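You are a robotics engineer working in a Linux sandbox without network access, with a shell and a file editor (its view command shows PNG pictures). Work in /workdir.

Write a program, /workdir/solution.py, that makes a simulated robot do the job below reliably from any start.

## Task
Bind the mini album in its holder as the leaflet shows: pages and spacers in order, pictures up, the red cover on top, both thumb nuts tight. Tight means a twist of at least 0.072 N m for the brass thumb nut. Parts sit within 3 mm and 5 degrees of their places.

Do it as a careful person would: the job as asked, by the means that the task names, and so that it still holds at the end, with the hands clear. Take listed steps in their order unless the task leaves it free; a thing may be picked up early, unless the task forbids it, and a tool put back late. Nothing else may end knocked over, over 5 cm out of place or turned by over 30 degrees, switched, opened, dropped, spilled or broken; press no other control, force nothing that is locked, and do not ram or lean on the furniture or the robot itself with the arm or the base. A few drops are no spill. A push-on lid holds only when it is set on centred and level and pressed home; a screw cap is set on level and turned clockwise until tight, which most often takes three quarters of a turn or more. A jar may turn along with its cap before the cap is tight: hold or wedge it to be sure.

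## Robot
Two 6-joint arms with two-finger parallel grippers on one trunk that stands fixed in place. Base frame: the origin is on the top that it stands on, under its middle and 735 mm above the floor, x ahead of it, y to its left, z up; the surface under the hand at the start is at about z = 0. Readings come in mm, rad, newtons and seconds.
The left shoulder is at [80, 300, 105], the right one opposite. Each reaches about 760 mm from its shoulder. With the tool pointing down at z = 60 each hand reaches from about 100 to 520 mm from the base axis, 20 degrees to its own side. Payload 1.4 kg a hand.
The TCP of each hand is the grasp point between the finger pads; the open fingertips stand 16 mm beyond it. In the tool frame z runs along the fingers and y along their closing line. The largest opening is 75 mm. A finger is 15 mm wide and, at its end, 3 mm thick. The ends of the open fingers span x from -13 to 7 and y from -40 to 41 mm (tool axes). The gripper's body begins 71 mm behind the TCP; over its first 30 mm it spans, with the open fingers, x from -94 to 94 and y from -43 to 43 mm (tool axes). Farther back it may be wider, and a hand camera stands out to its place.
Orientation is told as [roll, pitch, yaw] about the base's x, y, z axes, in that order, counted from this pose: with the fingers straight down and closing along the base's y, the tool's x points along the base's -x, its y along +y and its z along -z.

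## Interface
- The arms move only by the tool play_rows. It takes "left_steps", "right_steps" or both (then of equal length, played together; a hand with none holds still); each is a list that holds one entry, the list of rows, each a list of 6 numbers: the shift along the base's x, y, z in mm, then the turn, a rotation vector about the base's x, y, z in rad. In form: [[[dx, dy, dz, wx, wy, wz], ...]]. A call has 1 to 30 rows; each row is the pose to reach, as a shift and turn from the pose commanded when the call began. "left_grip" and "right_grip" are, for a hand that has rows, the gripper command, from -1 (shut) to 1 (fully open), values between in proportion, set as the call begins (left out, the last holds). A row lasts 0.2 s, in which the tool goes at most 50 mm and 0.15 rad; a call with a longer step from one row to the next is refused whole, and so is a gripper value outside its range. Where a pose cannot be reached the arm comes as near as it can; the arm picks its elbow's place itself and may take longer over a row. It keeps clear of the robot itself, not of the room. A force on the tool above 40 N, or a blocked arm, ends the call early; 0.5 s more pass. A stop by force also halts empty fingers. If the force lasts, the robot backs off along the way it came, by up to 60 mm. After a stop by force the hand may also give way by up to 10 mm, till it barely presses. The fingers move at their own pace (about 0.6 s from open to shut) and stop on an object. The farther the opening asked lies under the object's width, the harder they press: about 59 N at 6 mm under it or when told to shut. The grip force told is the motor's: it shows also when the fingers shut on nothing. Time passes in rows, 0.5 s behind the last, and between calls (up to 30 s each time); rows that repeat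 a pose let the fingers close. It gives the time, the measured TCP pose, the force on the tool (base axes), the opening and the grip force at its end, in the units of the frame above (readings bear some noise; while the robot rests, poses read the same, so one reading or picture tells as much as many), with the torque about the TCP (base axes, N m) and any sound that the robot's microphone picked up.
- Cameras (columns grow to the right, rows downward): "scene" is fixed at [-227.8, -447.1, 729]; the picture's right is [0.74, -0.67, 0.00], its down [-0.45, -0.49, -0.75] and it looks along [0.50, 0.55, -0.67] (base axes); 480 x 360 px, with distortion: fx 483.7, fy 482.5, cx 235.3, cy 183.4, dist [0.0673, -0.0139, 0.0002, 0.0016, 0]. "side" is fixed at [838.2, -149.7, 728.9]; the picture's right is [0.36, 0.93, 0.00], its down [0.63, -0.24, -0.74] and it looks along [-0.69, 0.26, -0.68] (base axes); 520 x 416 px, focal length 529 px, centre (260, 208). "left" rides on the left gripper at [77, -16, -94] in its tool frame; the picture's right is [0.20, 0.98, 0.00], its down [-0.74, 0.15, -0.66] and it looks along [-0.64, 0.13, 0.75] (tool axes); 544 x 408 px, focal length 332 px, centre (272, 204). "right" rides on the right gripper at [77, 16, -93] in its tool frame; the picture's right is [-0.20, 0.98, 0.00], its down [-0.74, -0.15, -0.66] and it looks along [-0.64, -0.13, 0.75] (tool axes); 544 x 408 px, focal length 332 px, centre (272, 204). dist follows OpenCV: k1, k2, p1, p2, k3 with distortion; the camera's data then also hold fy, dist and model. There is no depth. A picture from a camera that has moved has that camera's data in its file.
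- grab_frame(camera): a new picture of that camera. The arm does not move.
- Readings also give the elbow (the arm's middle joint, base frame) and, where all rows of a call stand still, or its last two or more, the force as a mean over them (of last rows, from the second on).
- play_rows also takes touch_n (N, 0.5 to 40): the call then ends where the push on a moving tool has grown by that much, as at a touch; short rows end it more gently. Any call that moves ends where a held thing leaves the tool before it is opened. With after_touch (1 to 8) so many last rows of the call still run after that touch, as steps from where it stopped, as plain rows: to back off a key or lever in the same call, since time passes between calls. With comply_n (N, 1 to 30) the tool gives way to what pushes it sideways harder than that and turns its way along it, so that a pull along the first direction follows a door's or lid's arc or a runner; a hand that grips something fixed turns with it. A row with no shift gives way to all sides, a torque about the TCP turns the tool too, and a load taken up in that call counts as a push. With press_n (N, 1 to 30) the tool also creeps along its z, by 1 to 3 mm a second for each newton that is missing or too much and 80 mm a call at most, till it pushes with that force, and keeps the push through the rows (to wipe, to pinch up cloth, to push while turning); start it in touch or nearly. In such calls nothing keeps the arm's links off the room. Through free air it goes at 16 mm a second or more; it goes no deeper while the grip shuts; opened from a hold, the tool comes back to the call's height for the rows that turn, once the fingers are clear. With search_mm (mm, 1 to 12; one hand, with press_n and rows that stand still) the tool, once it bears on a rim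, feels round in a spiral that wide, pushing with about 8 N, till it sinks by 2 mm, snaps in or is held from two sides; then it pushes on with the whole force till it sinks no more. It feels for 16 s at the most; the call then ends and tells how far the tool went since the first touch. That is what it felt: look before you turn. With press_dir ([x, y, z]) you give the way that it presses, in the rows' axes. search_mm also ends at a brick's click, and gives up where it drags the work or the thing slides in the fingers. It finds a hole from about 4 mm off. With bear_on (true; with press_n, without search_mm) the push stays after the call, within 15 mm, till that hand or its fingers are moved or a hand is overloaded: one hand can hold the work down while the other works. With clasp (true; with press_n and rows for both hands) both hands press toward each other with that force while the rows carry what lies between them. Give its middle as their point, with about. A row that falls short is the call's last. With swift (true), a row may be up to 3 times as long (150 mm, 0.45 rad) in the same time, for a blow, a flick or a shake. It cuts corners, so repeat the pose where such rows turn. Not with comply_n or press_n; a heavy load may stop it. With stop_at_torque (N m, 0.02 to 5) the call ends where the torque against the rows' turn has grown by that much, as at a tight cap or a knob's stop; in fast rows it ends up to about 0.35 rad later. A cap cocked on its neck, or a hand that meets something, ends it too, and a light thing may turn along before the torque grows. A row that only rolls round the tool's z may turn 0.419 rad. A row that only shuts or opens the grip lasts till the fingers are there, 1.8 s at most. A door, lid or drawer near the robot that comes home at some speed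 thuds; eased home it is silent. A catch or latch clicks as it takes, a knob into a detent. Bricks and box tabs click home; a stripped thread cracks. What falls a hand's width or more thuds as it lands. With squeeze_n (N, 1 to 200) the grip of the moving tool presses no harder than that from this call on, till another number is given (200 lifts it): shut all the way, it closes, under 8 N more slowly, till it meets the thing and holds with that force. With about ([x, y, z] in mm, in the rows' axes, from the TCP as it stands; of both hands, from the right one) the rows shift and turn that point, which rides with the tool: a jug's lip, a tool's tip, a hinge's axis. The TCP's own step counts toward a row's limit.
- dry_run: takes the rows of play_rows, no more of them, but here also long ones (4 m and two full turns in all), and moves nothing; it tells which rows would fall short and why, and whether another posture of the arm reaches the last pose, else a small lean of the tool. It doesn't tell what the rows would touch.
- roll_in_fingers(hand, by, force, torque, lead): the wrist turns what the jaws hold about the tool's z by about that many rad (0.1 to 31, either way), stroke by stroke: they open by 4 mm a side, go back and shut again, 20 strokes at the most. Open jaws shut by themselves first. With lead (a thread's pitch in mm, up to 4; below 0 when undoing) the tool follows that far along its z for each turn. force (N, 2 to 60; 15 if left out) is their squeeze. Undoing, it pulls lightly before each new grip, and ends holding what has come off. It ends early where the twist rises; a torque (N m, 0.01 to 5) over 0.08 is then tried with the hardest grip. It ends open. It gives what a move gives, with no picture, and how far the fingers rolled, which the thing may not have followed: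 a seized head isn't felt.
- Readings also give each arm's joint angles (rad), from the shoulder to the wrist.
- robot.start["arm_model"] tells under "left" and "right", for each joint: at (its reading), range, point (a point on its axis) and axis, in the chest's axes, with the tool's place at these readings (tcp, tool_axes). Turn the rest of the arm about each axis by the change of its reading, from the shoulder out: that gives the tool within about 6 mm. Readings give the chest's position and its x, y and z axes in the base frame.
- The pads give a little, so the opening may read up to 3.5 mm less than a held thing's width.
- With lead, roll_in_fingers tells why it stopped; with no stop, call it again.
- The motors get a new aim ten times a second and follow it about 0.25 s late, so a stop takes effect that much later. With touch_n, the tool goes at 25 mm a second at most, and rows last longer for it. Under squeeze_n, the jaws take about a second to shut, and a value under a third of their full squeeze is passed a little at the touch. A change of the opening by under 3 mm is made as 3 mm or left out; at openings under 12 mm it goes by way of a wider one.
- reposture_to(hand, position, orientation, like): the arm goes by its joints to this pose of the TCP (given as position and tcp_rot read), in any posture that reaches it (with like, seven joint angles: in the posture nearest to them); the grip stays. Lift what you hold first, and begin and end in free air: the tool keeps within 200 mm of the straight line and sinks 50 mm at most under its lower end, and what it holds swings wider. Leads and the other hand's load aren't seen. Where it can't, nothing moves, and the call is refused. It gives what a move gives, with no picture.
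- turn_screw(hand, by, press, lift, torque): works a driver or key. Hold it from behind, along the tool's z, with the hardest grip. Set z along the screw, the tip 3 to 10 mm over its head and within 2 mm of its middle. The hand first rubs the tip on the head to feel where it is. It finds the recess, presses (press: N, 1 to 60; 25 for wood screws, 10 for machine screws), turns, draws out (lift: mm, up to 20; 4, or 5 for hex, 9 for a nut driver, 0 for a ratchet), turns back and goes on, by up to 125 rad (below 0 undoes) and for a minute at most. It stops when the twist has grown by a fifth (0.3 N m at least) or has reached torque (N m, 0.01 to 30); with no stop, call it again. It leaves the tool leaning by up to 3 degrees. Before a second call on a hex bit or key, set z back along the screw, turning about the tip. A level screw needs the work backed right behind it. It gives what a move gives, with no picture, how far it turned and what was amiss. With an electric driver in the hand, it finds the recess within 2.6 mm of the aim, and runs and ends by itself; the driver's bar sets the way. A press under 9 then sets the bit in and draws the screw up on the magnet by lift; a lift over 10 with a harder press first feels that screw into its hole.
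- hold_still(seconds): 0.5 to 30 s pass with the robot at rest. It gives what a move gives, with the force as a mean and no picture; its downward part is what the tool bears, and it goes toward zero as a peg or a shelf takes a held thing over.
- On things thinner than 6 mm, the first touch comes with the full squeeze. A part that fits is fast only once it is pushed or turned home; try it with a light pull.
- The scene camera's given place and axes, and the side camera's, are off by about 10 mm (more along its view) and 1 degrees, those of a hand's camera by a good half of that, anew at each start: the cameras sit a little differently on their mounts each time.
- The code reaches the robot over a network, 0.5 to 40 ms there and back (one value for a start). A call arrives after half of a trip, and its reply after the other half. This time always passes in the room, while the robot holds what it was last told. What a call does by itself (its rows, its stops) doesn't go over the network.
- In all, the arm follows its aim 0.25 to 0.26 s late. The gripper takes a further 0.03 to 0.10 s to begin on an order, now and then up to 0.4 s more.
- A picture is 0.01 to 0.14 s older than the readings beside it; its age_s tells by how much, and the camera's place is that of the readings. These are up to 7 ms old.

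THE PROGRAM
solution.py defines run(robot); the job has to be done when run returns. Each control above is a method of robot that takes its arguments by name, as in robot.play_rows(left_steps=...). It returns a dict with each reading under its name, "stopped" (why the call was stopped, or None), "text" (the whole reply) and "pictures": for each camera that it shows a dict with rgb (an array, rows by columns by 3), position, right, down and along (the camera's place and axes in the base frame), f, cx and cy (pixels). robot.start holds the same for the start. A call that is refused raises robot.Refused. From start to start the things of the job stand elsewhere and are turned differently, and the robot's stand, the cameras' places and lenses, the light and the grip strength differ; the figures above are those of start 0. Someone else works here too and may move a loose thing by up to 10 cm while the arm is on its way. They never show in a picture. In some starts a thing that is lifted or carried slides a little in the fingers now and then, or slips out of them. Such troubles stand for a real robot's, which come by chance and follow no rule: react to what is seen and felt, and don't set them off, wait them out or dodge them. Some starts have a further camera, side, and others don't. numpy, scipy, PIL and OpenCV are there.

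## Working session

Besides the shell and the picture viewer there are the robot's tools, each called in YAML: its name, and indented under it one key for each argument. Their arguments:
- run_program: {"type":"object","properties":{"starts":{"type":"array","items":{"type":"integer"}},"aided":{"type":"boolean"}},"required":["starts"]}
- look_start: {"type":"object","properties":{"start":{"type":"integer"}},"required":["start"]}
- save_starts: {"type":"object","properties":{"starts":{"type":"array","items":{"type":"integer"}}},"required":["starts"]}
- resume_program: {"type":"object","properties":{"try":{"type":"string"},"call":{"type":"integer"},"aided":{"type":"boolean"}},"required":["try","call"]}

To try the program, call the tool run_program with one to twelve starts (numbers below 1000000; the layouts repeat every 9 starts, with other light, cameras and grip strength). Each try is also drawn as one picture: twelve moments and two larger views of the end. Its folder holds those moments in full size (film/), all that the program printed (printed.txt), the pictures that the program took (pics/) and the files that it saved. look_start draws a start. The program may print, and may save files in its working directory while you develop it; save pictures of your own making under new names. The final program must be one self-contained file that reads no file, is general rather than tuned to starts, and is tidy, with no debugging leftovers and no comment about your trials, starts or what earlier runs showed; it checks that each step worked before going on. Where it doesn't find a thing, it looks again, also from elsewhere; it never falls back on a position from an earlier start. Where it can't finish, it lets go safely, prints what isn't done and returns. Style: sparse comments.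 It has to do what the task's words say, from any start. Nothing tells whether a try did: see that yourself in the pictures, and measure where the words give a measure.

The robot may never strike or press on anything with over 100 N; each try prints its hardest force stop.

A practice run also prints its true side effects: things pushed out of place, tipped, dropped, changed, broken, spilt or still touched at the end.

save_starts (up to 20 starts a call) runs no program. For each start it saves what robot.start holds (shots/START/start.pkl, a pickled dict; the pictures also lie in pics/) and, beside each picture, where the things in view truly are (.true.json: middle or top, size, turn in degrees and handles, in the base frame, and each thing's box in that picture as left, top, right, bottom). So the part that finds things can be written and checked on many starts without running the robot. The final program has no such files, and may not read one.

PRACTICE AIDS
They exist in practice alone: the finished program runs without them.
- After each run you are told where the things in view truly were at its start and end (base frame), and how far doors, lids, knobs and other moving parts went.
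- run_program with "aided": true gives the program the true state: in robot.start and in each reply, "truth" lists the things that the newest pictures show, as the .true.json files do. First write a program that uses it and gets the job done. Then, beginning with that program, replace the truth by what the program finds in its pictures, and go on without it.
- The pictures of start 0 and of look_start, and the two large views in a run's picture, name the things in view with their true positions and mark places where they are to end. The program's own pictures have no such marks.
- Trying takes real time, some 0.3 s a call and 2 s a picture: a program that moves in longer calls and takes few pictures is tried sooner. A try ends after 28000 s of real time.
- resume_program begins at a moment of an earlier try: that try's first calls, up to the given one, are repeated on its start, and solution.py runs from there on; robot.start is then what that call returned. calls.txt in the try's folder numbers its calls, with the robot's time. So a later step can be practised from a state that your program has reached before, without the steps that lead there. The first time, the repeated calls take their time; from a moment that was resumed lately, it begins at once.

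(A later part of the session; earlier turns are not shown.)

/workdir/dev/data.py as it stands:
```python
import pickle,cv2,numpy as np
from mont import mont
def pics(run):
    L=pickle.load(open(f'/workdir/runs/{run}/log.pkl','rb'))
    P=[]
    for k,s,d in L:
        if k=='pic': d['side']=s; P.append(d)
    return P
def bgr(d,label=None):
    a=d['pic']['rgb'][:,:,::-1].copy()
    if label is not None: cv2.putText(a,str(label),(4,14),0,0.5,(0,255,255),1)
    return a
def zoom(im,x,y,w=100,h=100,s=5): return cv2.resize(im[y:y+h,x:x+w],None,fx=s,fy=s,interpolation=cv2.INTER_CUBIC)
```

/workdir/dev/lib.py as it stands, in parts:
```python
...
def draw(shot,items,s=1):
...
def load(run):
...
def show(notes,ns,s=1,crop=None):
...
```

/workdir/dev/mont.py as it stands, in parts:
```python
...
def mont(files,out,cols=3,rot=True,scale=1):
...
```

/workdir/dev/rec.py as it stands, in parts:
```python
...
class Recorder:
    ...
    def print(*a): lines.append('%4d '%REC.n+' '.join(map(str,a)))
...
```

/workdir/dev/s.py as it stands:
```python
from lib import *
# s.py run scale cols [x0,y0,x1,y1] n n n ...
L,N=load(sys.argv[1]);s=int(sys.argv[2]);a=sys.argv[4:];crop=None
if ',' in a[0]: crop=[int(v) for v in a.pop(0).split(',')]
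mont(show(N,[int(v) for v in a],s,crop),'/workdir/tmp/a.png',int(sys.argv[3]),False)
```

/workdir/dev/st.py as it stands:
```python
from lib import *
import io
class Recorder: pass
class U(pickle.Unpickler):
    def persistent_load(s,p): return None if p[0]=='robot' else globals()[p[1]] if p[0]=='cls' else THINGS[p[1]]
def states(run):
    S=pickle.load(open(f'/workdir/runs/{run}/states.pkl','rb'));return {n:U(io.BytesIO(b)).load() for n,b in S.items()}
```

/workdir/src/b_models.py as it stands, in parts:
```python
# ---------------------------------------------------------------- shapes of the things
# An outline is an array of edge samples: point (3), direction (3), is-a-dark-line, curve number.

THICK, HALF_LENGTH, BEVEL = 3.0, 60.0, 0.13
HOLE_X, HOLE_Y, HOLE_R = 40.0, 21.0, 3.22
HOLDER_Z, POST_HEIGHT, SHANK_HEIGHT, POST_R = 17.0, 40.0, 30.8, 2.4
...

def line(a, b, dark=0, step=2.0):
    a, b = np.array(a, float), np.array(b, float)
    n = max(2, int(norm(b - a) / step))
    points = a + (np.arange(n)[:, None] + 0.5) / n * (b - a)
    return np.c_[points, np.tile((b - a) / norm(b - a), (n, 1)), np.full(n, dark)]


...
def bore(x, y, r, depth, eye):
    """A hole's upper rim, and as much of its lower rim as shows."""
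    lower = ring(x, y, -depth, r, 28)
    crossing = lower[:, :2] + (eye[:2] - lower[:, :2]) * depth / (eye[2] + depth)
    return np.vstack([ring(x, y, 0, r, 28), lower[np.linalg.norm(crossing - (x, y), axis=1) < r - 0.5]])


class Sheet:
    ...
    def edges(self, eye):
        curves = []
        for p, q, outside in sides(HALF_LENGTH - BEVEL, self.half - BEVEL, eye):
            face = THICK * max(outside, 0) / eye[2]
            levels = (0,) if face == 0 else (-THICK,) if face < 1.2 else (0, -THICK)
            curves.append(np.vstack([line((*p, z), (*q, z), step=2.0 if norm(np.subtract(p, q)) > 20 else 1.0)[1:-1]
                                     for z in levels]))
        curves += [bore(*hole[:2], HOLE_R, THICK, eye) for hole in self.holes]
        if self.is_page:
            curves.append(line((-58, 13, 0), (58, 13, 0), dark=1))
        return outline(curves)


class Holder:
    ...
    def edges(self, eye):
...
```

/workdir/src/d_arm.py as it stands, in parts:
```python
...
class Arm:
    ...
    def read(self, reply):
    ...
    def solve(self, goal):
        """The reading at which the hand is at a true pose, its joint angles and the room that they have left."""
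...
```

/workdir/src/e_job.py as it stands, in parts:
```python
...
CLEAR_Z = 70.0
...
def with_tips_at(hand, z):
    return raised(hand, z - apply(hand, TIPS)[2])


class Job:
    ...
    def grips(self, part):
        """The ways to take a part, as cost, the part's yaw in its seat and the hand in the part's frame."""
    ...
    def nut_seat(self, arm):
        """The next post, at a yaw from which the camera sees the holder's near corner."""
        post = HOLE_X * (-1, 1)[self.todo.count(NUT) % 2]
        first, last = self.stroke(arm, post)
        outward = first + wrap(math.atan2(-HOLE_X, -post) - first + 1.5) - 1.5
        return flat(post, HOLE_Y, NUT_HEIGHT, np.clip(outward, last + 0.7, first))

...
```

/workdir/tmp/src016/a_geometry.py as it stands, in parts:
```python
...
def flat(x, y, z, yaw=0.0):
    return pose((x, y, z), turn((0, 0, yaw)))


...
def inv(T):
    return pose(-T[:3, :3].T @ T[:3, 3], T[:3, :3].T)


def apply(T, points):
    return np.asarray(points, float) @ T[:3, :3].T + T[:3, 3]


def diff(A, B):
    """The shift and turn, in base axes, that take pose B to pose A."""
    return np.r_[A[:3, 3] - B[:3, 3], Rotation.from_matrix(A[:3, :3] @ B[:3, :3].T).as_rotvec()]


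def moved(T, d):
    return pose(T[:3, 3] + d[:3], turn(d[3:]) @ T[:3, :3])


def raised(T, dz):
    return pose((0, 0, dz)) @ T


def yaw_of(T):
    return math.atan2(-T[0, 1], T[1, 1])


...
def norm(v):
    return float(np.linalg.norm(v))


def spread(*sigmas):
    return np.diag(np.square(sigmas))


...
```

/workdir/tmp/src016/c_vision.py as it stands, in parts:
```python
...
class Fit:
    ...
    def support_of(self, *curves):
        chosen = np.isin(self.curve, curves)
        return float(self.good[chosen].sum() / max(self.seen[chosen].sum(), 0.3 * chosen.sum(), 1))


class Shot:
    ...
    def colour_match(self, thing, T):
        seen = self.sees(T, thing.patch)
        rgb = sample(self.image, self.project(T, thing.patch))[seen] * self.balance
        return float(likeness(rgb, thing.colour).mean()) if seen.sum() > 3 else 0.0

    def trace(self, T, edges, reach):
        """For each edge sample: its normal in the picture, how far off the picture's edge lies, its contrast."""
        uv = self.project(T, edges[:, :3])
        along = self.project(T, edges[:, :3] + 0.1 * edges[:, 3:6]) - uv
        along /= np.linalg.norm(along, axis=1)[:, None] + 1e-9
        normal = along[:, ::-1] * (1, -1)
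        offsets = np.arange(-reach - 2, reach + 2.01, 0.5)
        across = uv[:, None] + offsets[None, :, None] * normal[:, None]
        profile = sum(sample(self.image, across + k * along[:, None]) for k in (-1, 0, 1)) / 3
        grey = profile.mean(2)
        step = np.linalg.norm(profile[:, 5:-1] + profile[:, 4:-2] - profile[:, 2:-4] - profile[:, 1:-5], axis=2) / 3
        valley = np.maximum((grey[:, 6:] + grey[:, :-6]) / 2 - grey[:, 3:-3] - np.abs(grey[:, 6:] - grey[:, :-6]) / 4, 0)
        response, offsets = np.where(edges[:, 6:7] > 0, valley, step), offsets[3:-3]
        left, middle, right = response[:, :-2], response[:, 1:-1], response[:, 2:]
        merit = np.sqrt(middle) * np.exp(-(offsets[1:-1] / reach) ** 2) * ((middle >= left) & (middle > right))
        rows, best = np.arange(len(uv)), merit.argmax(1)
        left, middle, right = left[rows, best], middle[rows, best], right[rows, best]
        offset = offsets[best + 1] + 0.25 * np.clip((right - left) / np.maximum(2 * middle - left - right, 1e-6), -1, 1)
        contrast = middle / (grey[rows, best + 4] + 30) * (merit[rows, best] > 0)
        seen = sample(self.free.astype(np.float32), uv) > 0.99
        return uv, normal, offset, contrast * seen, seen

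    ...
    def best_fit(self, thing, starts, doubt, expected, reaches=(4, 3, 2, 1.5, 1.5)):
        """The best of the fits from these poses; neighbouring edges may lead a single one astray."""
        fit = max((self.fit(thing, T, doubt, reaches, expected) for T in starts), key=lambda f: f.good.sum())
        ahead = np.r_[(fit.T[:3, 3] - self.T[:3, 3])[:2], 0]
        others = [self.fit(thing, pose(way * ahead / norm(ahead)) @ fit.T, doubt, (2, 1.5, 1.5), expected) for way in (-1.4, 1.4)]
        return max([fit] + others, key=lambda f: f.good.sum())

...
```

View /workdir/tmp/a.png

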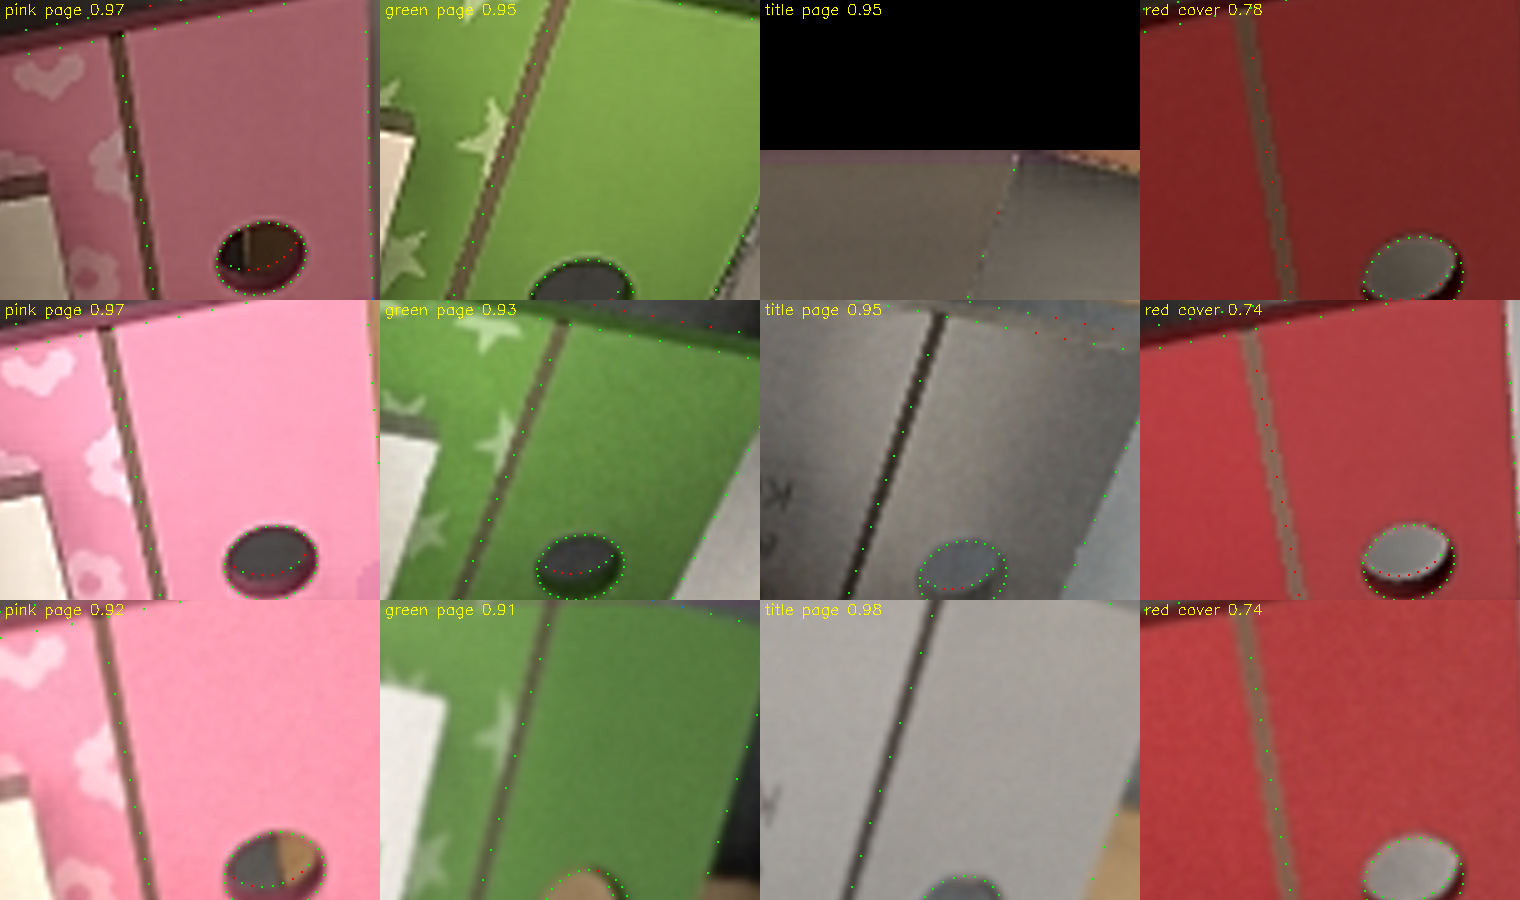

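```bash
cd /workdir && python3 - <<'E'
import re
p='src/b_models.py';t=open(p).read()
t=t.replace('THICK, HALF_LENGTH, BEVEL = 3.0, 60.0, 0.13','THICK, WALL, HALF_LENGTH, BEVEL = 3.0, 2.5, 60.0, 0.13')
t=t.replace("""            face = THICK * max(outside, 0) / eye[2]
            levels = (0,) if face == 0 else (-THICK,) if face < 1.2 else (0, -THICK)""","""            face = WALL * max(outside, 0) / eye[2]
            levels = (0,) if face == 0 else (-WALL,) if face < 1.0 else (0, -WALL)""")
t=t.replace("bore(*hole[:2], HOLE_R, THICK, eye)","bore(*hole[:2], HOLE_R, WALL, eye)")
t=t.replace("is-a-dark-line","is-a-thin-line").replace("def line(a, b, dark=0,","def line(a, b, thin=0,").replace("np.full(n, dark)","np.full(n, thin)").replace("dark=1","thin=1")
open(p,'w').write(t)
p='src/c_vision.py';t=open(p).read()
t=t.replace("""        valley = np.maximum((grey[:, 6:] + grey[:, :-6]) / 2 - grey[:, 3:-3] - np.abs(grey[:, 6:] - grey[:, :-6]) / 4, 0)
        response, offsets = np.where(edges[:, 6:7] > 0, valley, step), offsets[3:-3]""","""        before, after = profile[:, :-6], profile[:, 6:]
        ridge = np.linalg.norm((before + after) / 2 - profile[:, 3:-3], axis=2) - np.linalg.norm(before - after, axis=2) / 4
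        response, offsets = np.where(edges[:, 6:7] > 0, np.maximum(ridge, 0) / 1.5, step), offsets[3:-3]""")
open(p,'w').write(t)
E
cd dev && cat > r16.py <<'E'
import lib
from lib import *
data=[]
for r in ('022_start13','022_start14','022_start16','022_start17'):
    L,N=load(r); cnt={}
    for d in N:
        if d['tag']=='held':
            k=d['thing'].name; cnt[k]=cnt.get(k,0)+1
            if cnt[k] in (1,2,3): data.append(d)
print(len(data))
for w in (1.8,2.1,2.3,2.5,2.7,3.0):
    lib.WALL=w; S={}
    for d in data:
        T=d['fit'].T; ex=T@inv(moved(np.eye(4),d['off']))
        f=d['shot'].best_fit(d['thing'],[T],d['thing'].in_grip,ex)
        S.setdefault(d['thing'].name,[]).append(np.r_[f.support,diff(inv(T)@f.T,np.eye(4))[:3]*[np.sign(apply(inv(T),d['shot'].T[:3,3])[0]),1,1]])
    print(w,' '.join('%s %s'%(k[:5],np.round(np.mean(v,0),3)) for k,v in S.items()))
E
python3 r16.py
```

```text
84
1.8 blue  [ 0.96  0.31 -0.01  0.04] space [ 0.93  0.23 -0.01  0.01] yello [ 0.94  0.32 -0.02  0.02] pink  [ 0.93  0.32 -0.01  0.05] green [0.94 0.15 0.   0.  ] title [ 0.93  0.13 -0.01  0.02] red c [ 0.97  0.35 -0.03  0.05]
2.1 blue  [ 0.99  0.2  -0.01  0.04] space [ 0.95  0.15 -0.   -0.  ] yello [ 0.97  0.21 -0.02  0.  ] pink  [ 0.98  0.24 -0.01  0.05] green [ 0.98  0.11 -0.   -0.01] title [ 0.95  0.1  -0.    0.01] red c [ 0.98  0.21 -0.04  0.04]
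2.3 blue  [ 0.98  0.16 -0.01  0.05] space [0.95 0.09 0.   0.  ] yello [ 0.98  0.16 -0.03 -0.01] pink  [ 0.99  0.2  -0.01  0.05] green [ 0.98  0.06 -0.01 -0.01] title [0.96 0.08 0.   0.01] red c [ 0.98  0.16 -0.03  0.04]
2.5 blue  [ 0.98  0.1  -0.01  0.04] space [0.96 0.06 0.   0.02] yello [ 0.98  0.12 -0.03 -0.  ] pink  [ 0.98  0.14 -0.01  0.05] green [ 0.98  0.02 -0.   -0.01] title [ 0.96  0.06 -0.    0.01] red c [ 0.99  0.1  -0.03  0.04]
2.7 blue  [ 0.98  0.04 -0.01  0.02] space [0.94 0.03 0.   0.01] yello [ 0.97  0.07 -0.02 -0.  ] pink  [ 0.98  0.07 -0.01  0.03] green [ 0.98 -0.01 -0.   -0.01] title [ 0.96  0.03 -0.    0.  ] red c [ 0.99  0.06 -0.03  0.02]
3.0 blue  [ 0.93 -0.   -0.01 -0.01] space [ 0.86  0.01  0.   -0.01] yello [ 0.93 -0.   -0.01 -0.  ] pink  [ 0.95  0.   -0.   -0.  ] green [ 0.94 -0.    0.    0.01] title [ 0.95 -0.   -0.   -0.  ] red c [ 0.94  0.04 -0.03  0.  ]
```

```bash
cd /workdir && sed -i 's/THICK, WALL, HALF_LENGTH, BEVEL = 3.0, 2.5/THICK, WALL, HALF_LENGTH, BEVEL = 3.0, 2.4/' src/b_models.py && for r in 13 16 17; do echo == $r; grep -n "thumb nut\|Trouble\|nut plan\|short" runs/022_start$r/out.txt | cut -c1-150; done; cd dev; python3 - <<'E'
from st import *
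for r in (13,16,17):
    S=states('022_start%d'%r)
    L,N=load('022_start%d'%r)
    print(r,[t['centre'] for t in L[0][2]['truth'] if 'nut' in t['name']])
    for n,(job,ex) in S.items():
        if ex: print(n,ex['part'].thing.name,ex['part'].T[:3,3],ex['part'].merit, job.rear)
E
```

```text
== 13
6:  51    thumb nut [333.7  -3.   11.3] 0 1.0
12:  51    thumb nut [511.1 375.9  11.2] 0 0.91
13:  51    thumb nut [450.7 206.5  10.8] 0 0.65
350: 739 Trouble: the thumb nut is out of reach
353: 754 Trouble: the thumb nut is out of reach
356: 769 Trouble: the thumb nut is out of reach
359: 784 Trouble: the thumb nut is out of reach
375:    a,g=_plan(s,part); print('nut plan',a.side); s.park(s.busy); raise Done
378:    raise Trouble(f"the {part.thing.name} is out of reach")
379:<run_path>.Trouble: the thumb nut is out of reach
== 16
7:  53    thumb nut [397.6 103.7  11. ] 0 0.98
8:  53    thumb nut [306.2  -6.6  11. ] 0 0.98
271: 540 Trouble: the thumb nut is out of reach
274: 555 Trouble: the thumb nut is out of reach
278: 562 nut plan left
293:    a,g=_plan(s,part); print('nut plan',a.side); s.park(s.busy); raise Done
== 17
7:  51    thumb nut [389.9  49.9  10.9] 0 0.82
12:  51    thumb nut [255.2 433.6  11. ] 0 0.63
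14:  51    thumb nut [259.5 156.2  10.9] 0 0.8
88: 190 Trouble: the spacer is not where it was
412: 798 Trouble: the thumb nut is out of reach
416: 803 nut plan left
431:    a,g=_plan(s,part); print('nut plan',a.side); s.park(s.busy); raise Done
13 [[253.0, -17.0, 6.0], [332.0, -3.0, 6.0]]
739 thumb nut [333.72  -3.04  11.26] 1.0 520.3300187002588
754 thumb nut [332.7   -8.86  11.01] 0.9842696629213483 520.3300187002588
769 thumb nut [330.84  -7.05  10.99] 0.9685393258426966 520.3300187002588
784 thumb nut [332.09  -8.26  11.02] 0.9606741573033708 520.3300187002588
16 [[410.0, 105.0, 6.0], [321.0, -7.0, 6.0]]
540 thumb nut [397.58 103.73  10.98] 0.9842696629213483 454.52107855123603
555 thumb nut [306.15  -6.6   10.99] 0.9761363636363636 454.52107855123603
17 [[261.0, 156.0, 6.0], [386.0, 52.0, 6.0]]
190 spacer [367.85 276.99  11.94] 0.8863817692230976 417.64363427522915
798 thumb nut [389.88  49.92  10.89] 0.8163483146067414 417.64363427522915
```

```bash
cd /workdir && awk '$1>=170 && $1<=215' runs/022_start17/out.txt | cut -c1-170 | head -40; python3 dev/s.py 022_start17 1 3 $(seq 186 191)
```

```text
 174    at [ 0.3 -0.6 34.8  0.3 -0.5 35.8] [ 0.5 -0.4 -0.2] 
 174      excess [0.9 0.  0.1 0.3]
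 177    at [-0.7  0.5 28.1 -0.7  0.6 27.5] [-1.8  0.8 -0.7] dipped
 177   through 0 0
 179    low [ 0.2 -0.1 10.5  0.2 -0.4 10.3] [-0.4 -1.2  1.8]
 182    posts 0.72 1.0 [-0.1 -0.2 -0. ]
 182    seated 0.8 [ 1.1 -0.2  1.   1.4 17.5 -1.8]
 182    checkpoint
 183    plan cost 0.1 crowding 0.0 yaw 1.63
 183 spacer left [-8.   0.  -3.9] 0.1
 190 Trouble: the spacer is not where it was
 190    checkpoint
 195    checkpoint
 196    plan cost 0.3 crowding 0.0 yaw 1.09
 196 spacer right [-8.   0.  -3.4] 0.2
 210    grasp error [-1.1 -0.9  0.9  8.1 -2.5  1.1]
 211    gap 15.2 27.6
```

```bash
cd /workdir/dev && python3 - <<'E'
from st import *
L,N=load('022_start17')
for d in N:
    if d['tag']=='part' and 183<=d['n']<=190:
        print(d['n'],d['merit'],d['fit'].support,d['fit'].visible,d['fit'].support_of(4,5),d['shot'].colour_match(d['thing'],d['fit'].T),d['fit'].T[:3,3],[t['centre'] for t in d['truth'] if 'chipboard' in t['name']])
S=states('022_start16'); job,ex=S[540]; part=ex['part']
arm=job.arms[0]
for arm in job.arms:
  seat=job.nut_seat(arm); print(arm.side,seat[:3,3],yaw_of(seat))
  for cost,yaw,grip in job.grips(part):
    hand=part.T@grip
    over = raised(job.back_cover @ seat, POST_HEIGHT + 10) @ flat(0, 0, 0, yaw) @ grip
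    print('  ',round(yaw,2),[round(arm.solve(g)[2],2) for g in (over,with_tips_at(hand,CLEAR_Z),hand)], arm.solve(over)[1])
    if yaw<-1: break
n=0
for e in L[-60:]:
    if e[0]=='dry_run': print(e[2]['text'][:400])
E
```

```text
185 0.7384259259259259 0.798941798941799 0.8915094339622641 0.5972222222222222 0.8464646339416504 [367.99 277.59  12.25] [[243.0, 106.0, 22.0], [339.0, -63.0, 11.0], [362.0, 285.0, 11.0], [380.0, -84.0, 11.0]]
187 0.6526090008772886 0.7230046948356808 1.0 0.5753424657534246 0.6615488529205322 [367.81 277.13  11.58] [[243.0, 106.0, 22.0], [339.0, -63.0, 11.0], [362.0, 285.0, 11.0], [380.0, -84.0, 11.0]]
190 0.4800000232153796 0.7410714285714286 1.0 0.49295774647887325 0.42003172636032104 [368.16 279.11  11.58] [[243.0, 106.0, 22.0], [339.0, -63.0, 11.0], [362.0, 285.0, 11.0], [380.0, -84.0, 11.0]]
left [-40.  21.  11.] -0.7853981633974484
   -0.0 [0.39, 0.19, 0.44] [ 0.82  0.17  1.79  1.15  1.58 -0.  ]
   -0.35 [0.39, 0.21, 0.46] [ 0.82  0.17  1.79  1.15  1.58 -0.  ]
   -0.7 [0.39, 0.24, 0.49] [ 0.82  0.17  1.79  1.15  1.58 -0.  ]
   -1.05 [0.39, 0.27, 0.52] [ 0.82  0.17  1.79  1.15  1.58 -0.  ]
right [-40.  21.  11.] 0.35733445232082567
   -0.0 [-0.01, -1.0, -1.0] [1.1  0.93 0.59 1.54 1.59 0.74]
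   -0.35 [-0.01, -1.0, -1.0] [1.1  0.93 0.59 1.54 1.59 0.74]
   -0.7 [-0.01, -1.0, -1.0] [1.1  0.93 0.59 1.54 1.59 0.74]
   -1.05 [-0.01, -1.0, -1.0] [1.1  0.93 0.59 1.54 1.59 0.74]
left hand would fall short: row 1, 2, 3 (row 1: the arm would meet the other arm; short by 167.0 mm and 1.361 rad; no clear posture reaches the last pose from here)
left hand would fall short: row 1, 2, 3 (row 1: the arm would meet the other arm; short by 169.0 mm and 0.593 rad; no clear posture reaches the last pose from here)
left hand would fall short: row 1, 2, 3 (row 1: the arm would meet the other arm; short by 160.0 mm and 0.384 rad; no clear posture reaches the last pose from here; it does with the tool turned by [-0.524, 0.035, 0.017] rad about the base axes)
left hand would fall short: row 1, 2, 3 (row 1: the arm would meet the other arm; short by 95.0 mm and 0.663 rad; no clear posture reaches the last pose from here)
left hand would fall short: row 1, 2, 3 (row 1: the arm would meet the other arm; short by 153.0 mm and 0.175 rad; no clear posture reaches the last pose from here)
left hand would fall short: row 1, 2, 3 (row 1: the arm would meet the other arm; short by 179.0 mm and 0.855 rad; no clear posture reaches the last pose from here; it does with the tool turned by [-0.524, 0.087, 0.017] rad about the base axes)
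left hand would fall short: row 1, 2, 3 (row 1: the arm would meet the other arm; short by 87.0 mm and 0.506 rad; no clear posture reaches the last pose from here)
left hand would fall short: row 1, 2, 3 (row 1: the arm would meet the other arm; short by 143.0 mm and 0.0 rad; no clear posture reaches the last pose from here)
left hand would fall short: row 1, 2, 3 (row 1: the arm would meet the other arm; short by 75.0 mm and 0.349 rad; no clear posture reaches the last pose from here)
left hand would fall short: row 1, 2, 3 (row 1: the arm would meet the other arm; short by 113.0 mm and 0.908 rad; no clear posture reaches the last pose from here; it does with the tool turned by [-0.524, 0.035, 0.017] rad about the base axes)
every row is in reach
```

View /workdir/tmp/a.png

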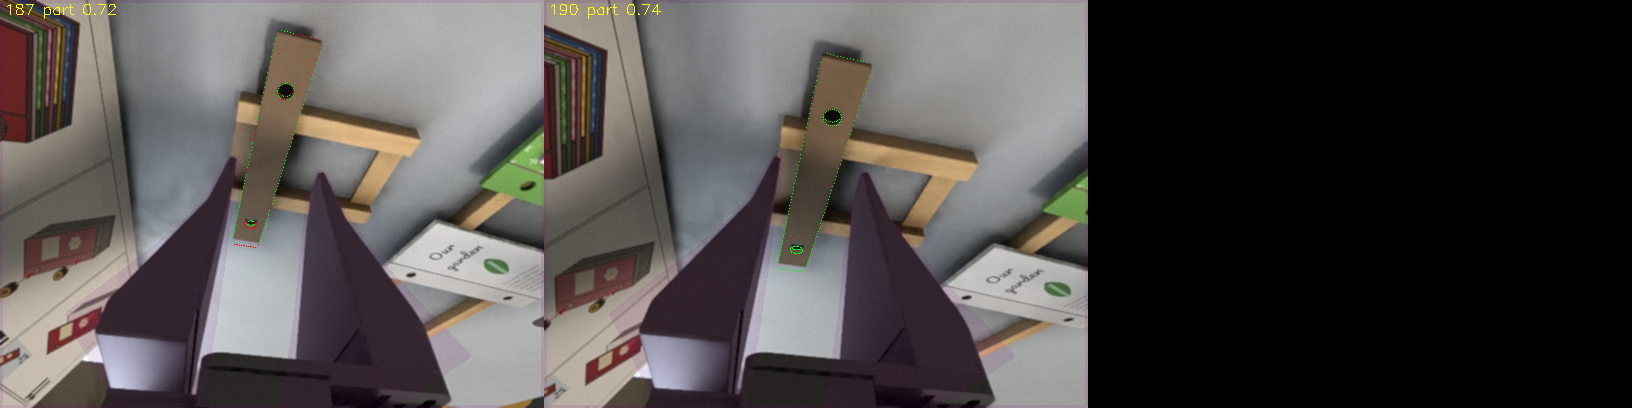

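```bash
cd /workdir && grep -n "plan cost\|page \|spacer \|cover \|through\|short\|Trouble" runs/022_start11/out.txt | cut -c1-260 | head -50; echo; grep -n -A14 "title page left" runs/022_start13/out.txt | cut -c1-150
```

```text
5:  49    spacer [360.9 -97.9  12.4] 64 0.93
6:  49    spacer [339.1  96.5  11.1] 89 0.53
9:  49    spacer [395.4 227.8  10.9] 100 0.96
10:  49    spacer [349.7 219.4  11.6] 100 0.94
11:  49    spacer [ 343.1 -112.2   11.9] 63 0.81
12:  49    spacer [301.8 -90.8  12.2] 63 0.74
13:  49    blue page [ 168.  -120.8   12. ] -4 0.9
14:  49    red cover [ 161.2 -209.5   12.1] -4 0.82
15:  49    pink page [170.4 -35.4  12. ] -4 0.92
17:  50    plan cost 0.1 crowding 0.0 yaw -0.07
18:  50 blue page right [-24.    0.   -3.9] 0.1
35: 102   through 0 0
40: 108    plan cost 0.1 crowding 0.0 yaw 1.75
41: 108 spacer left [-8.   0.  -4.5] 0.0
42: 112    short: left None ['left hand out of reach, approached as far as the arm can: row 5 (row 5: joint 6 at its end (1 is at the shoulder); short by 5.0 mm and 0.017 rad)']
43: 113 Trouble: the spacer is not where it was
46: 133    plan cost 0.1 crowding 0.0 yaw 1.74
47: 133 spacer left [-8.   0.  -4.5] 0.0
60: 165   through 0 0

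273: 535 title page left [24.   0.  -3.6] -0.15
274- 541    grasp error [-0.6 -0.5 -0.1  0.7  1.3 -2.7]
275- 542    gap 57.0 28.1
276- 547    holder not seen 0.0 0
277- 547    posts 0.25 0.5 [ 0.   0.3 -1.3]
278- 549    holder not seen 0.0 0
279- 549    at [ 0.6 -0.1 44.5  0.6  0.3 47.8] [ 3.2 -3.2  0.3] 
280- 549      excess [1.5 0.1 0.2 0.8]
281- 555    at [ 0.3 -1.3 44.7  0.3 -1.2 47.8] [ 0.7  0.6 -0.6] 
282- 555      excess [2.2 0.2 0.3 0.1]
283- 557    at [ 1.  -0.3 44.3  0.9 -0.4 47.9] [ 0.8 -1.2 -0.5] 
284- 557      excess [0.9 0.1 0.2 0.3]
285- 561    at [-0.5  0.5 39.6 -0.5  0.2 40.7] [-2.1  1.7  4.5] dipped
286- 561      excess [2.9 2.1 0.9 0.8]
287- 570    at [-0.3 -0.2 41.9 -0.3 -0.  44.1] [0.1 0.6 0.4] 
```

```bash
cd /workdir && for r in 13 14 16 17; do grep -h "^ *[0-9]* [a-z].*\(left\|right\) \[\|through" runs/022_start$r/out.txt | paste - - | awk '{$1=$1};1' | cut -c1-100; echo; done
```

```text
52 blue page right [-24. 0. -3.9] 0.1 84 through 0 0
90 spacer right [-8. 0. -3.4] 0.2 154 through 0 1
160 yellow page left [-24. 0. -3.9] 0.1 205 through 0 0
211 spacer right [-8. 0. -3.4] 0.2 343 through 0 1
351 pink page right [-24. 0. -3.9] 0.1 385 through 0 0
391 spacer left [-8. 0. -3.9] 0.1 427 through 0 0
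433 green page left [-24. 0. -3.9] 0.1 468 through 0 0
474 spacer left [-8. 0. -3.9] 0.1 511 through 0 0
535 title page left [24. 0. -3.6] -0.15 673 through 4 0
681 red cover right [-10. 0. -3.9] 0.1 724 through 0 0

54 blue page right [-24. 0. -3.9] 0.1 129 through 0 1
135 spacer right [-8. 0. -3.9] 0.1 251 through 1 1
257 yellow page left [-24. 0. -3.9] 0.1 294 through 0 0
300 spacer left [-8. 0. -3.9] 0.1 347 through 1 0
353 pink page left [-24. 0. -3.9] 0.1 378 through 0 0
384 spacer left [-8. 0. -3.9] 0.1 429 through 1 0
435 green page left [-24. 0. -3.9] 0.1 470 through 0 0
476 spacer right [-8. 0. -3.9] 0.1 533 through 0 1
542 title page left [-24. 0. -2.8] -0.3 580 through 0 0
584 red cover right [-24. 0. -3.9] 0.1 855 red cover left [-24. 0. -3.4] 0.2
882 red cover left [-24. 0. -3.4] 0.2 910 red cover left [-24. 0. -2.5] 0.35

56 blue page right [-24. 0. -3.9] 0.1 99 through 0 0
105 spacer left [-8. 0. -3.9] 0.1 147 through 0 0
153 yellow page left [-24. 0. -3.9] 0.1 190 through 0 0
196 spacer right [-8. 0. -3.4] 0.2 256 through 0 0
264 pink page right [-24. 0. -3.9] 0.1 294 through 0 0
300 spacer left [-8. 0. -3.9] 0.1 353 through 1 0
359 green page left [-24. 0. -3.9] 0.1 389 through 0 0
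395 spacer right [-8. 0. -3.4] 0.2 450 through 0 0
455 title page left [-24. 0. -4.5] 0.0 485 through 0 0
489 red cover right [-24. 0. -3.9] 0.1 525 through 0 0

52 blue page right [-24. 0. -3.9] 0.1 92 through 0 0
98 spacer left [-8. 0. -3.9] 0.1 133 through 0 0
139 yellow page left [-24. 0. -3.9] 0.1 177 through 0 0
183 spacer left [-8. 0. -3.9] 0.1 196 spacer right [-8. 0. -3.4] 0.2
309 through 0 0 317 pink page right [-24. 0. -3.9] 0.1
392 through 0 2 398 spacer right [-8. 0. -3.4] 0.2
427 through 0 0 455 green page left [ 8. 0. -2.8] -0.3
487 through 0 0 493 spacer left [-8. 0. -3.9] 0.1
552 through 0 0 570 title page left [ 8. 0. -3.6] -0.15
687 through 0 5 692 red cover right [-24. 0. -4.5] 0.0
786 through 0 3
```

```bash
cd /workdir && awk '$1>=570 && $1<=690' runs/022_start17/out.txt | grep -v excess | cut -c1-110 | head -50; cd dev; python3 - <<'E'
from lib import *
L,N=load('022_start13');a=show(N,[547,557,561],1)
L,N=load('022_start17');ns=sorted({d['n'] for d in N if d['tag']=='held' and 575<d['n']<690});b=show(N,[ns[1],ns[3],ns[7]],1)
mont(a+b,'/workdir/tmp/a.png',3,False)
E
```

```text
 570    plan cost 1.4 crowding 0.0 yaw -0.08
 570 title page left [ 8.   0.  -3.6] -0.15
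 576    grasp error [-0.   0.2  0.4 -0.8  1.2  4. ]
 577    gap 57.3 26.1
 582    posts 0.75 0.5 [ 0.6 -0.5 -0.2]
 585    at [-0.  -1.2 44.8 -0.1 -1.3 48. ] [-0.9  0.6  0.6] 
 587    at [ 0.3 -0.5 44.4  0.3 -0.3 47.9] [ 1.2 -0.7  0.5] 
 590    at [-1.2  0.6 34.5 -1.3  0.6 32.8] [-1.  -0.1 -0.3] dipped
 592    at [ 0.5 -0.8 33.3  0.5 -0.7 32.5] [-0.5  0.1  0.6] 
 596    at [-0.4 -0.6 33.2 -0.4 -0.7 31.1] [-2.   1.6  4.8] dipped
 600    at [-0.1 -0.6 33.4 -0.1 -0.7 31.9] [ 0.5 -0.6 -0.2] 
 602    at [-0.2 -0.6 33.3 -0.2 -0.6 31.9] [ 0.6 -1.4 -0.5] 
 610    at [ 0.3 -0.7 33.7  0.3 -0.7 32.1] [ 0.2 -0.2 -0.2] 
 614    at [-0.4 -0.7 33.6 -0.5 -0.7 31.1] [-2.5  1.3  4.7] dipped
 620    at [ 0.5 -0.5 33.9  0.5 -0.7 34.3] [-1.   0.8 -0.7] 
 624    at [-0.2 -0.6 31.8 -0.2 -0.6 31.5] [-2.6  1.7  3.2] dipped
 624    posts 0.5 1.0 [ 0.6 -0.5 -0.4]
 626    at [ 0.4 -0.4 31.9  0.4 -0.5 31.9] [ 1.4 -1.4 -0.3] 
 626    posts 0.69 1.0 [ 0.5 -0.4 -0.2]
 630    at [-0.2 -0.6 32.2 -0.2 -0.7 31.3] [-1.5  1.5  4. ] dipped
 630    posts 0.41 1.0 [ 0.6 -0.5 -0.5]
 638    at [ 0.5 -0.2 32.7  0.5 -0.1 32.2] [ 1.8 -1.5 -0.7] 
 638    posts 0.44 1.0 [ 0.5 -0.4  0. ]
 642    at [ 0.  -0.2 32.4 -0.  -0.2 31.3] [-1.5  1.9  3.5] dipped
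 642    posts 0.34 1.0 [ 0.6 -0.5 -0.2]
 648    at [-0.4 -0.2 32.4 -0.4 -0.3 31.5] [ 2.  -1.2 -0.1] 
 648    posts 0.31 1.0 [ 0.6 -0.5 -0.2]
 652    at [-0.4 -0.3 32.8 -0.4 -0.3 30.9] [-2.2  1.3  4.9] dipped
 652    posts 0.31 1.0 [ 0.6 -0.5 -0.3]
 661    at [ 0.6 -0.5 33.9  0.6 -0.5 34.2] [-1.7  0.5 -0.6] 
 669    at [ 0.8 -0.5 33.9  0.8 -0.5 34.2] [ 0.6  0.2 -0.5] 
 677    at [ 0.7 -0.6 34.   0.7 -0.7 34.3] [-2.9  0.2 -0.6] 
 685    at [ 0.9 -0.8 34.   0.9 -0.8 34.4] [-1.1  1.5 -0.6] 
 687    at [-0.3 -0.7 29.5 -0.3 -0.4 28.7] [-1.   1.7  0.7] dipped
 687   through 0 5
 690    posts 0.78 1.0 [ 0.5 -0.4 -0.5]
 690    seated 0.91 [ 0.3 -0.6  0.9  5.7  7.8  3.6]
 690    checkpoint
```

View /workdir/tmp/a.png

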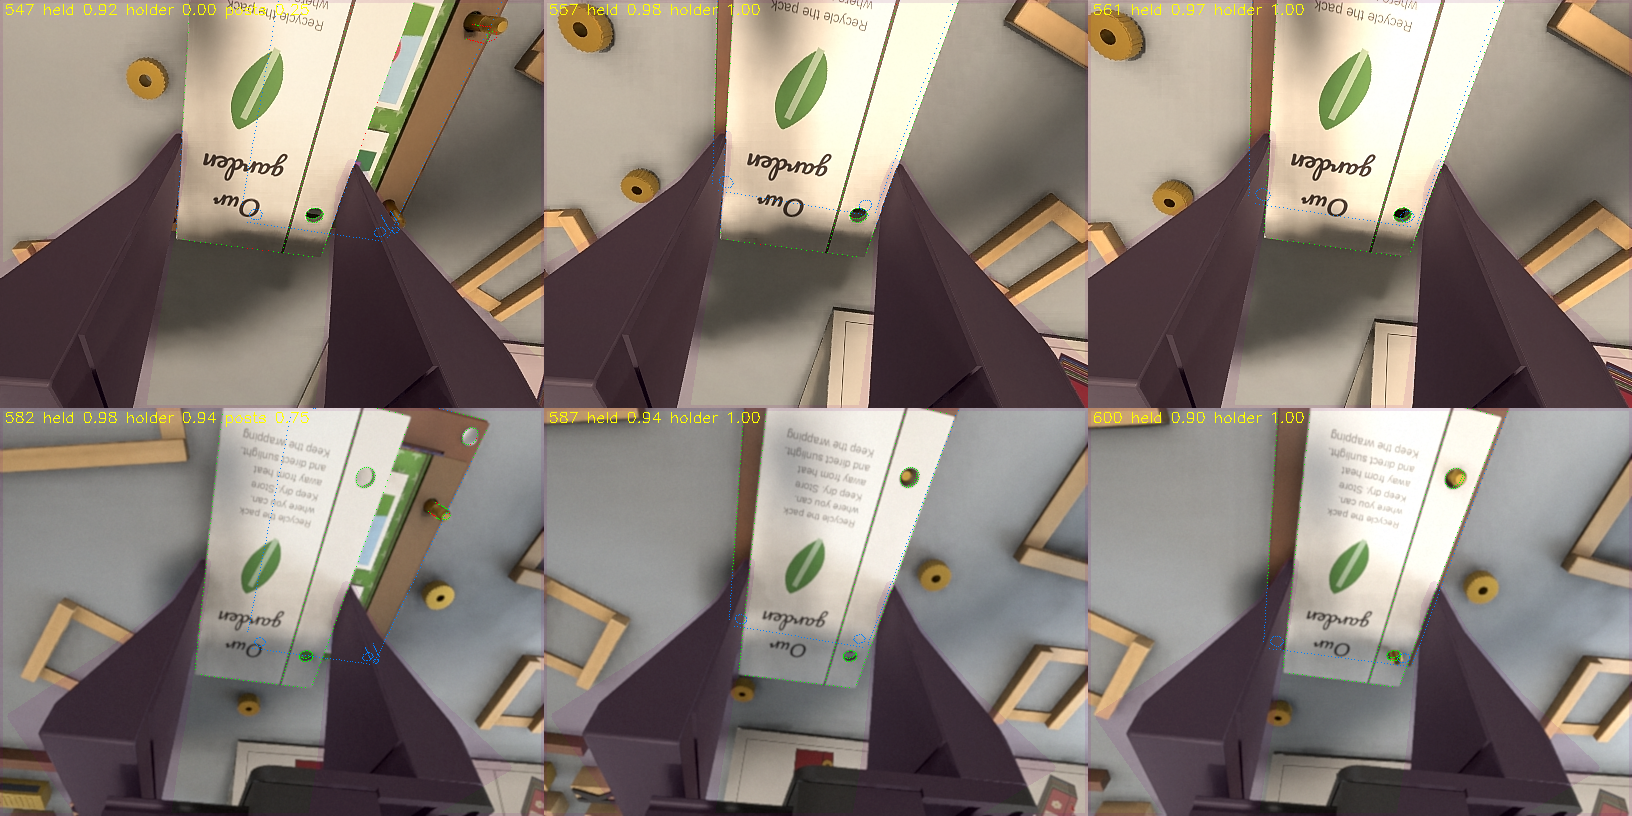

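```bash
cd /workdir/dev && python3 - <<'E'
from lib import *
import json
for s in range(9):
    T={}
    for f in glob.glob(f'/workdir/shots/{s}/pics/*.true.json'):
        j=json.load(open(f)); j=j if isinstance(j,list) else j.get('things',j)
        for t in j: T[(t['name'],tuple(t['centre']))]=t
    out=[]
    for (k,c),t in sorted(T.items()):
        if 'page' in k and 'rest' not in k or 'front' in k:
            sh=np.array([80,300*np.sign(c[1])]); yaw=math.radians(t['yaw']+90); g=np.array(c[:2])-24*np.array([math.cos(yaw),math.sin(yaw)])
            out.append('%s(%d,%d,%d°) d%d'%(k.split()[0][:3] if 'front' not in k else 'red',c[0],c[1],t['yaw']+90,norm(g-sh)))
    print(s,' '.join(out))
    print('    ',' '.join('%s(%d,%d,%d°)'%(k.split()[-1],c[0],c[1],t['yaw']+90) for (k,c),t in sorted(T.items()) if k in('chipboard spacer','brass thumb nut') or 'leaflet' in k))
E
```

```text
0 red(244,-214,11°) d162 blu(227,-127,11°) d208 gre(218,202,5°) d151 pin(210,-41,11°) d275 whi(210,289,5°) d106 yel(203,377,5°) d124
     leaflet(538,226,-2°) nut(369,99,-7°) nut(396,29,-13°) spacer(344,234,89°) spacer(346,-73,94°) spacer(390,233,89°) spacer(392,-70,94°)
1 red(227,-248,5°) d132 blu(219,-160,5°) d179 gre(186,210,-17°) d117 pin(211,-73,5°) d249 whi(211,294,-17°) d108 yel(236,379,-17°) d158
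     leaflet(521,230,4°) nut(357,114,-3°) nut(361,21,2°) spacer(322,212,90°) spacer(344,-111,113°) spacer(368,212,90°) spacer(386,-93,113°)
2 red(161,-208,-2°) d108 blu(164,-120,-2°) d190 gre(203,201,-5°) d138 pin(167,-32,-2°) d276 whi(210,288,-5°) d106 yel(218,376,-5°) d138
     leaflet(520,190,-3°) nut(300,14,6°) nut(352,104,9°) spacer(297,-86,65°) spacer(328,215,101°) spacer(339,-105,65°) spacer(373,224,101°)
3 red(155,-191,-26°) d130 blu(194,-112,-26°) d218 gre(199,223,-16°) d118 pin(232,-33,-26°) d306 whi(223,307,-16°) d120 yel(246,392,-16°) d173
     leaflet(572,192,2°) nut(399,72,2°) nut(435,148,-3°) spacer(374,-68,118°) spacer(387,240,96°) spacer(415,-46,118°) spacer(433,245,96°)
4 red(162,-212,2°) d104 blu(160,-124,2°) d183 gre(180,206,-13°) d117 pin(157,-36,2°) d268 whi(200,292,-13°) d96 yel(220,377,-13°) d142
     leaflet(515,341,0°) nut(253,-17,-33°) nut(332,-3,-20°) spacer(320,254,67°) spacer(362,236,67°) spacer(384,-68,104°) spacer(428,-57,104°)
5 red(181,-228,7°) d103 blu(170,-140,7°) d170 gre(219,228,-5°) d134 pin(159,-53,7°) d250 whi(227,315,-5°) d124 yel(235,403,-5°) d168
     leaflet(524,231,-5°) nut(358,60,26°) nut(382,125,25°) spacer(322,-117,115°) spacer(324,231,89°) spacer(364,-97,115°) spacer(370,230,89°)
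6 red(237,-215,12°) d155 blu(218,-129,12°) d201 gre(185,221,1°) d113 pin(200,-43,12°) d269 whi(183,309,1°) d79 yel(182,397,1°) d124
     leaflet(525,217,-4°) nut(361,40,12°) nut(386,101,12°) spacer(314,248,107°) spacer(337,-90,78°) spacer(358,261,107°) spacer(382,-100,78°)
7 red(197,-204,10°) d130 blu(181,-117,10°) d194 gre(267,211,-1°) d185 pin(165,-31,10°) d271 whi(268,299,-1°) d164 yel(269,387,-1°) d186
     leaflet(568,317,-1°) nut(321,-7,-32°) nut(410,105,15°) spacer(377,278,107°) spacer(415,-65,92°) spacer(421,291,107°) spacer(461,-64,92°)
8 red(221,-225,14°) d136 blu(199,-140,14°) d181 gre(200,239,-3°) d113 pin(177,-55,14°) d250 whi(205,327,-3°) d104 yel(211,415,-3°) d158
     leaflet(526,264,2°) nut(261,156,0°) nut(386,52,-35°) spacer(316,282,94°) spacer(339,-63,63°) spacer(362,285,94°) spacer(380,-84,63°)
```

```bash
cd /workdir/dev && python3 - <<'E'
from lib import *
for r in ('022_start11','022_start13','022_start14','022_start16','022_start17'):
    L,N=load(r); seq=[]; last=None
    for d in N:
        if d['tag']=='held':
            k=(d['thing'].name,d['arm'])
            if k!=last: seq.append([]); last=k
            seq[-1].append(d['off']*[1,1,1,1e3,1e3,1e3])
    print(r, 'first', np.abs([s[0] for s in seq]).max(0), 'any', np.max([np.abs(s).max(0) for s in seq],0))
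E
cat /workdir/runs/022_start16/printed.txt | tail -20; tail -3 /workdir/runs/022_start16/calls.txt
```

```text
022_start11 first [0.72 0.33 0.34 0.6  3.13 9.48] any [ 0.74  0.34  0.34  2.32  5.59 11.  ]
022_start13 first [ 0.53  0.2   0.21  3.53  3.63 10.03] any [ 0.95  0.36  0.5   6.1  12.43 13.6 ]
022_start14 first [1.28 0.17 0.44 8.56 4.81 7.07] any [2.03 0.26 0.47 8.56 9.36 7.93]
022_start16 first [0.75 0.13 0.17 3.51 4.69 8.97] any [ 1.76  0.15  0.56  5.16 14.52  9.39]
022_start17 first [ 0.66  0.3   0.59  7.51  7.14 11.73] any [ 0.87  0.36  0.81 10.78 25.14 11.73]
olution.py", line 1178, in plan
    a,g=_plan(s,part); print('nut plan',a.side); s.park(s.busy); raise Done
                                                                 ^^^^^^^^^^
<run_path>.Done
 
cpu 53
561 604.5 s dry_run
562 604.5 s dry_run
563 608.7 s play_rows
```

```bash
cd /workdir && grep -h "short:" runs/022*/out.txt runs/016*/out.txt | cut -c1-200; cd dev && python3 - <<'E'
from lib import *
ims=[]
for r in ('022_start11','022_start13','022_start14','022_start16','022_start17'):
    L,N=load(r); out=[]
    for d in N:
        if d['tag']=='seated':
            th=d['thing'];sh=d['shot'];T=d['fit'].T
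            f=sh.best_fit(th,[T],spread(0.7,0.7,1,0.02,0.02,0.01),T)
            out.append('%s %.2f/%.2f/%.2f'%(th.name[:3],f.support,f.visible,sh.colour_match(th,f.T)))
            if f.support<0.7: ims.append(draw(sh,[(th,f)]))
    print(r,' '.join(out))
if ims: mont(ims,'/workdir/tmp/a.png',3,False)
print(len(ims))
E
```

```text
 112    short: left None ['left hand out of reach, approached as far as the arm can: row 5 (row 5: joint 6 at its end (1 is at the shoulder); short by 5.0 mm and 0.017 rad)']
022_start11 blu 0.89/1.00/0.80 spa 0.83/0.98/0.98
022_start13 blu 0.89/1.00/0.82 spa 0.85/0.93/0.90 yel 0.90/0.98/0.95 spa 0.88/0.94/0.89 pin 0.90/1.00/0.85 spa 0.91/0.89/0.93 gre 0.94/1.00/0.90 spa 0.89/0.90/0.97 tit 0.95/0.63/0.98 red 0.96/1.00/0.94
022_start14 blu 0.88/1.00/0.88 spa 0.83/0.82/0.98 yel 0.88/1.00/0.98 spa 0.82/0.87/0.94 pin 0.86/1.00/0.90 spa 0.82/0.90/0.98 gre 0.91/1.00/0.92 spa 0.86/0.87/0.97 tit 0.92/1.00/0.98
022_start16 blu 0.93/1.00/0.88 spa 0.89/0.93/1.00 yel 0.88/1.00/0.98 spa 0.84/0.93/0.98 pin 0.90/1.00/0.92 spa 0.89/0.94/0.98 gre 0.91/1.00/0.92 spa 0.84/0.93/0.98 tit 0.90/1.00/0.94 red 0.96/1.00/0.96
022_start17 blu 0.89/1.00/0.81 spa 0.86/0.94/0.99 yel 0.87/1.00/0.99 spa 0.43/0.91/0.99 pin 0.88/1.00/0.86 spa 0.84/0.93/0.96 gre 0.93/0.95/0.98 spa 0.83/0.89/0.97 tit 0.92/0.89/0.98 red 0.93/1.00/0.94
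1
```

```bash
cd /workdir && awk '$1>=290 && $1<=318' runs/022_start17/out.txt | cut -c1-130; cd dev; python3 - <<'E'
from lib import *
L,N=load('022_start17')
for d in N:
    if d['tag']=='seated' and 300<d['n']<320:
        print([(t['name'],t['centre'],t['foot_top_z'],t['tilt']) for t in d['truth'] if abs(t['centre'][1]-95)<20 and t['centre'][0]<300]); n=d['n']
mont(show(N,[n],2),'/workdir/tmp/a.png',1,False)
E
```

```text
 292    at [-0.2  0.5 32.6 -0.2  0.6 32.5] [0.9 2.3 1.4] 
 292    posts 0.48 0.66 [-0.2  0.  -0.4]
 292      excess [1.2 0.4 0.2 0.1]
 296    at [-0.1  0.7 32.5 -0.1  0.7 32.3] [-1.4 -3.2  2.5] dipped
 296    posts 0.62 0.66 [-0.2  0.  -0.4]
 296      excess [1.3 0.6 0.2 0.1]
 299    at [-0.1  0.6 32.7 -0.1  0.6 32.3] [-1.2 -3.  -0.9] 
 299    posts 0.48 0.66 [-0.2  0.  -0.4]
 299      excess [1.1 0.5 0.3 0.2]
 303    at [-0.1  0.8 32.4 -0.1  0.8 32.1] [-1.3 -4.1  1.9] dipped
 303    posts 0.5 0.69 [-0.2  0.1 -0.6]
 303      excess [1.6 0.7 0.2 0.1]
 305    at [-0.1  0.8 32.6 -0.1  0.8 32.2] [-2.1 -4.9 -0.6] 
 305    posts 0.5 0.69 [-0.1  0.1 -0.6]
 305      excess [1.6 0.7 0.2 0.1]
 307    at [-0.3  0.4 32.6 -0.3  0.3 32.2] [-0.6 -1.4 -0.7] 
 307    posts 0.45 0.62 [-0.2  0.1 -0.5]
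 307      excess [1.1 0.7 0.2 0.2]
 309    at [-0.3  0.1 29.3 -0.3  0.  28.7] [-2.1 -5.  -0.4] dipped
 309   through 0 0
 311    low [ 0.4 -0.2 16.4  0.4 -0.1 16.3] [-0.2  0.9  1.8]
 314    posts 0.74 1.0 [-0.2 -0.1 -0.6]
 314    seated 0.44 [ 0.2  0.4  0.4  0.9 -6.  -0.6]
 314    checkpoint
 317    plan cost 0.1 crowding 0.0 yaw 0.22
 317 pink page right [-24.    0.   -3.9] 0.1
[('blue album page', [243.0, 84.0, 20.0], [17.0, 23.0], 0), ('chipboard spacer', [243.0, 105.0, 22.0], [20.0, 23.0], 0), ('yellow album page', [243.0, 84.0, 26.0], [23.0, 29.0], 0), ('chipboard spacer', [243.0, 105.0, 28.0], [26.0, 29.0], 0), ('album back cover', [242.0, 85.0, 36.0], [14.0, 57.0], 0)]
```

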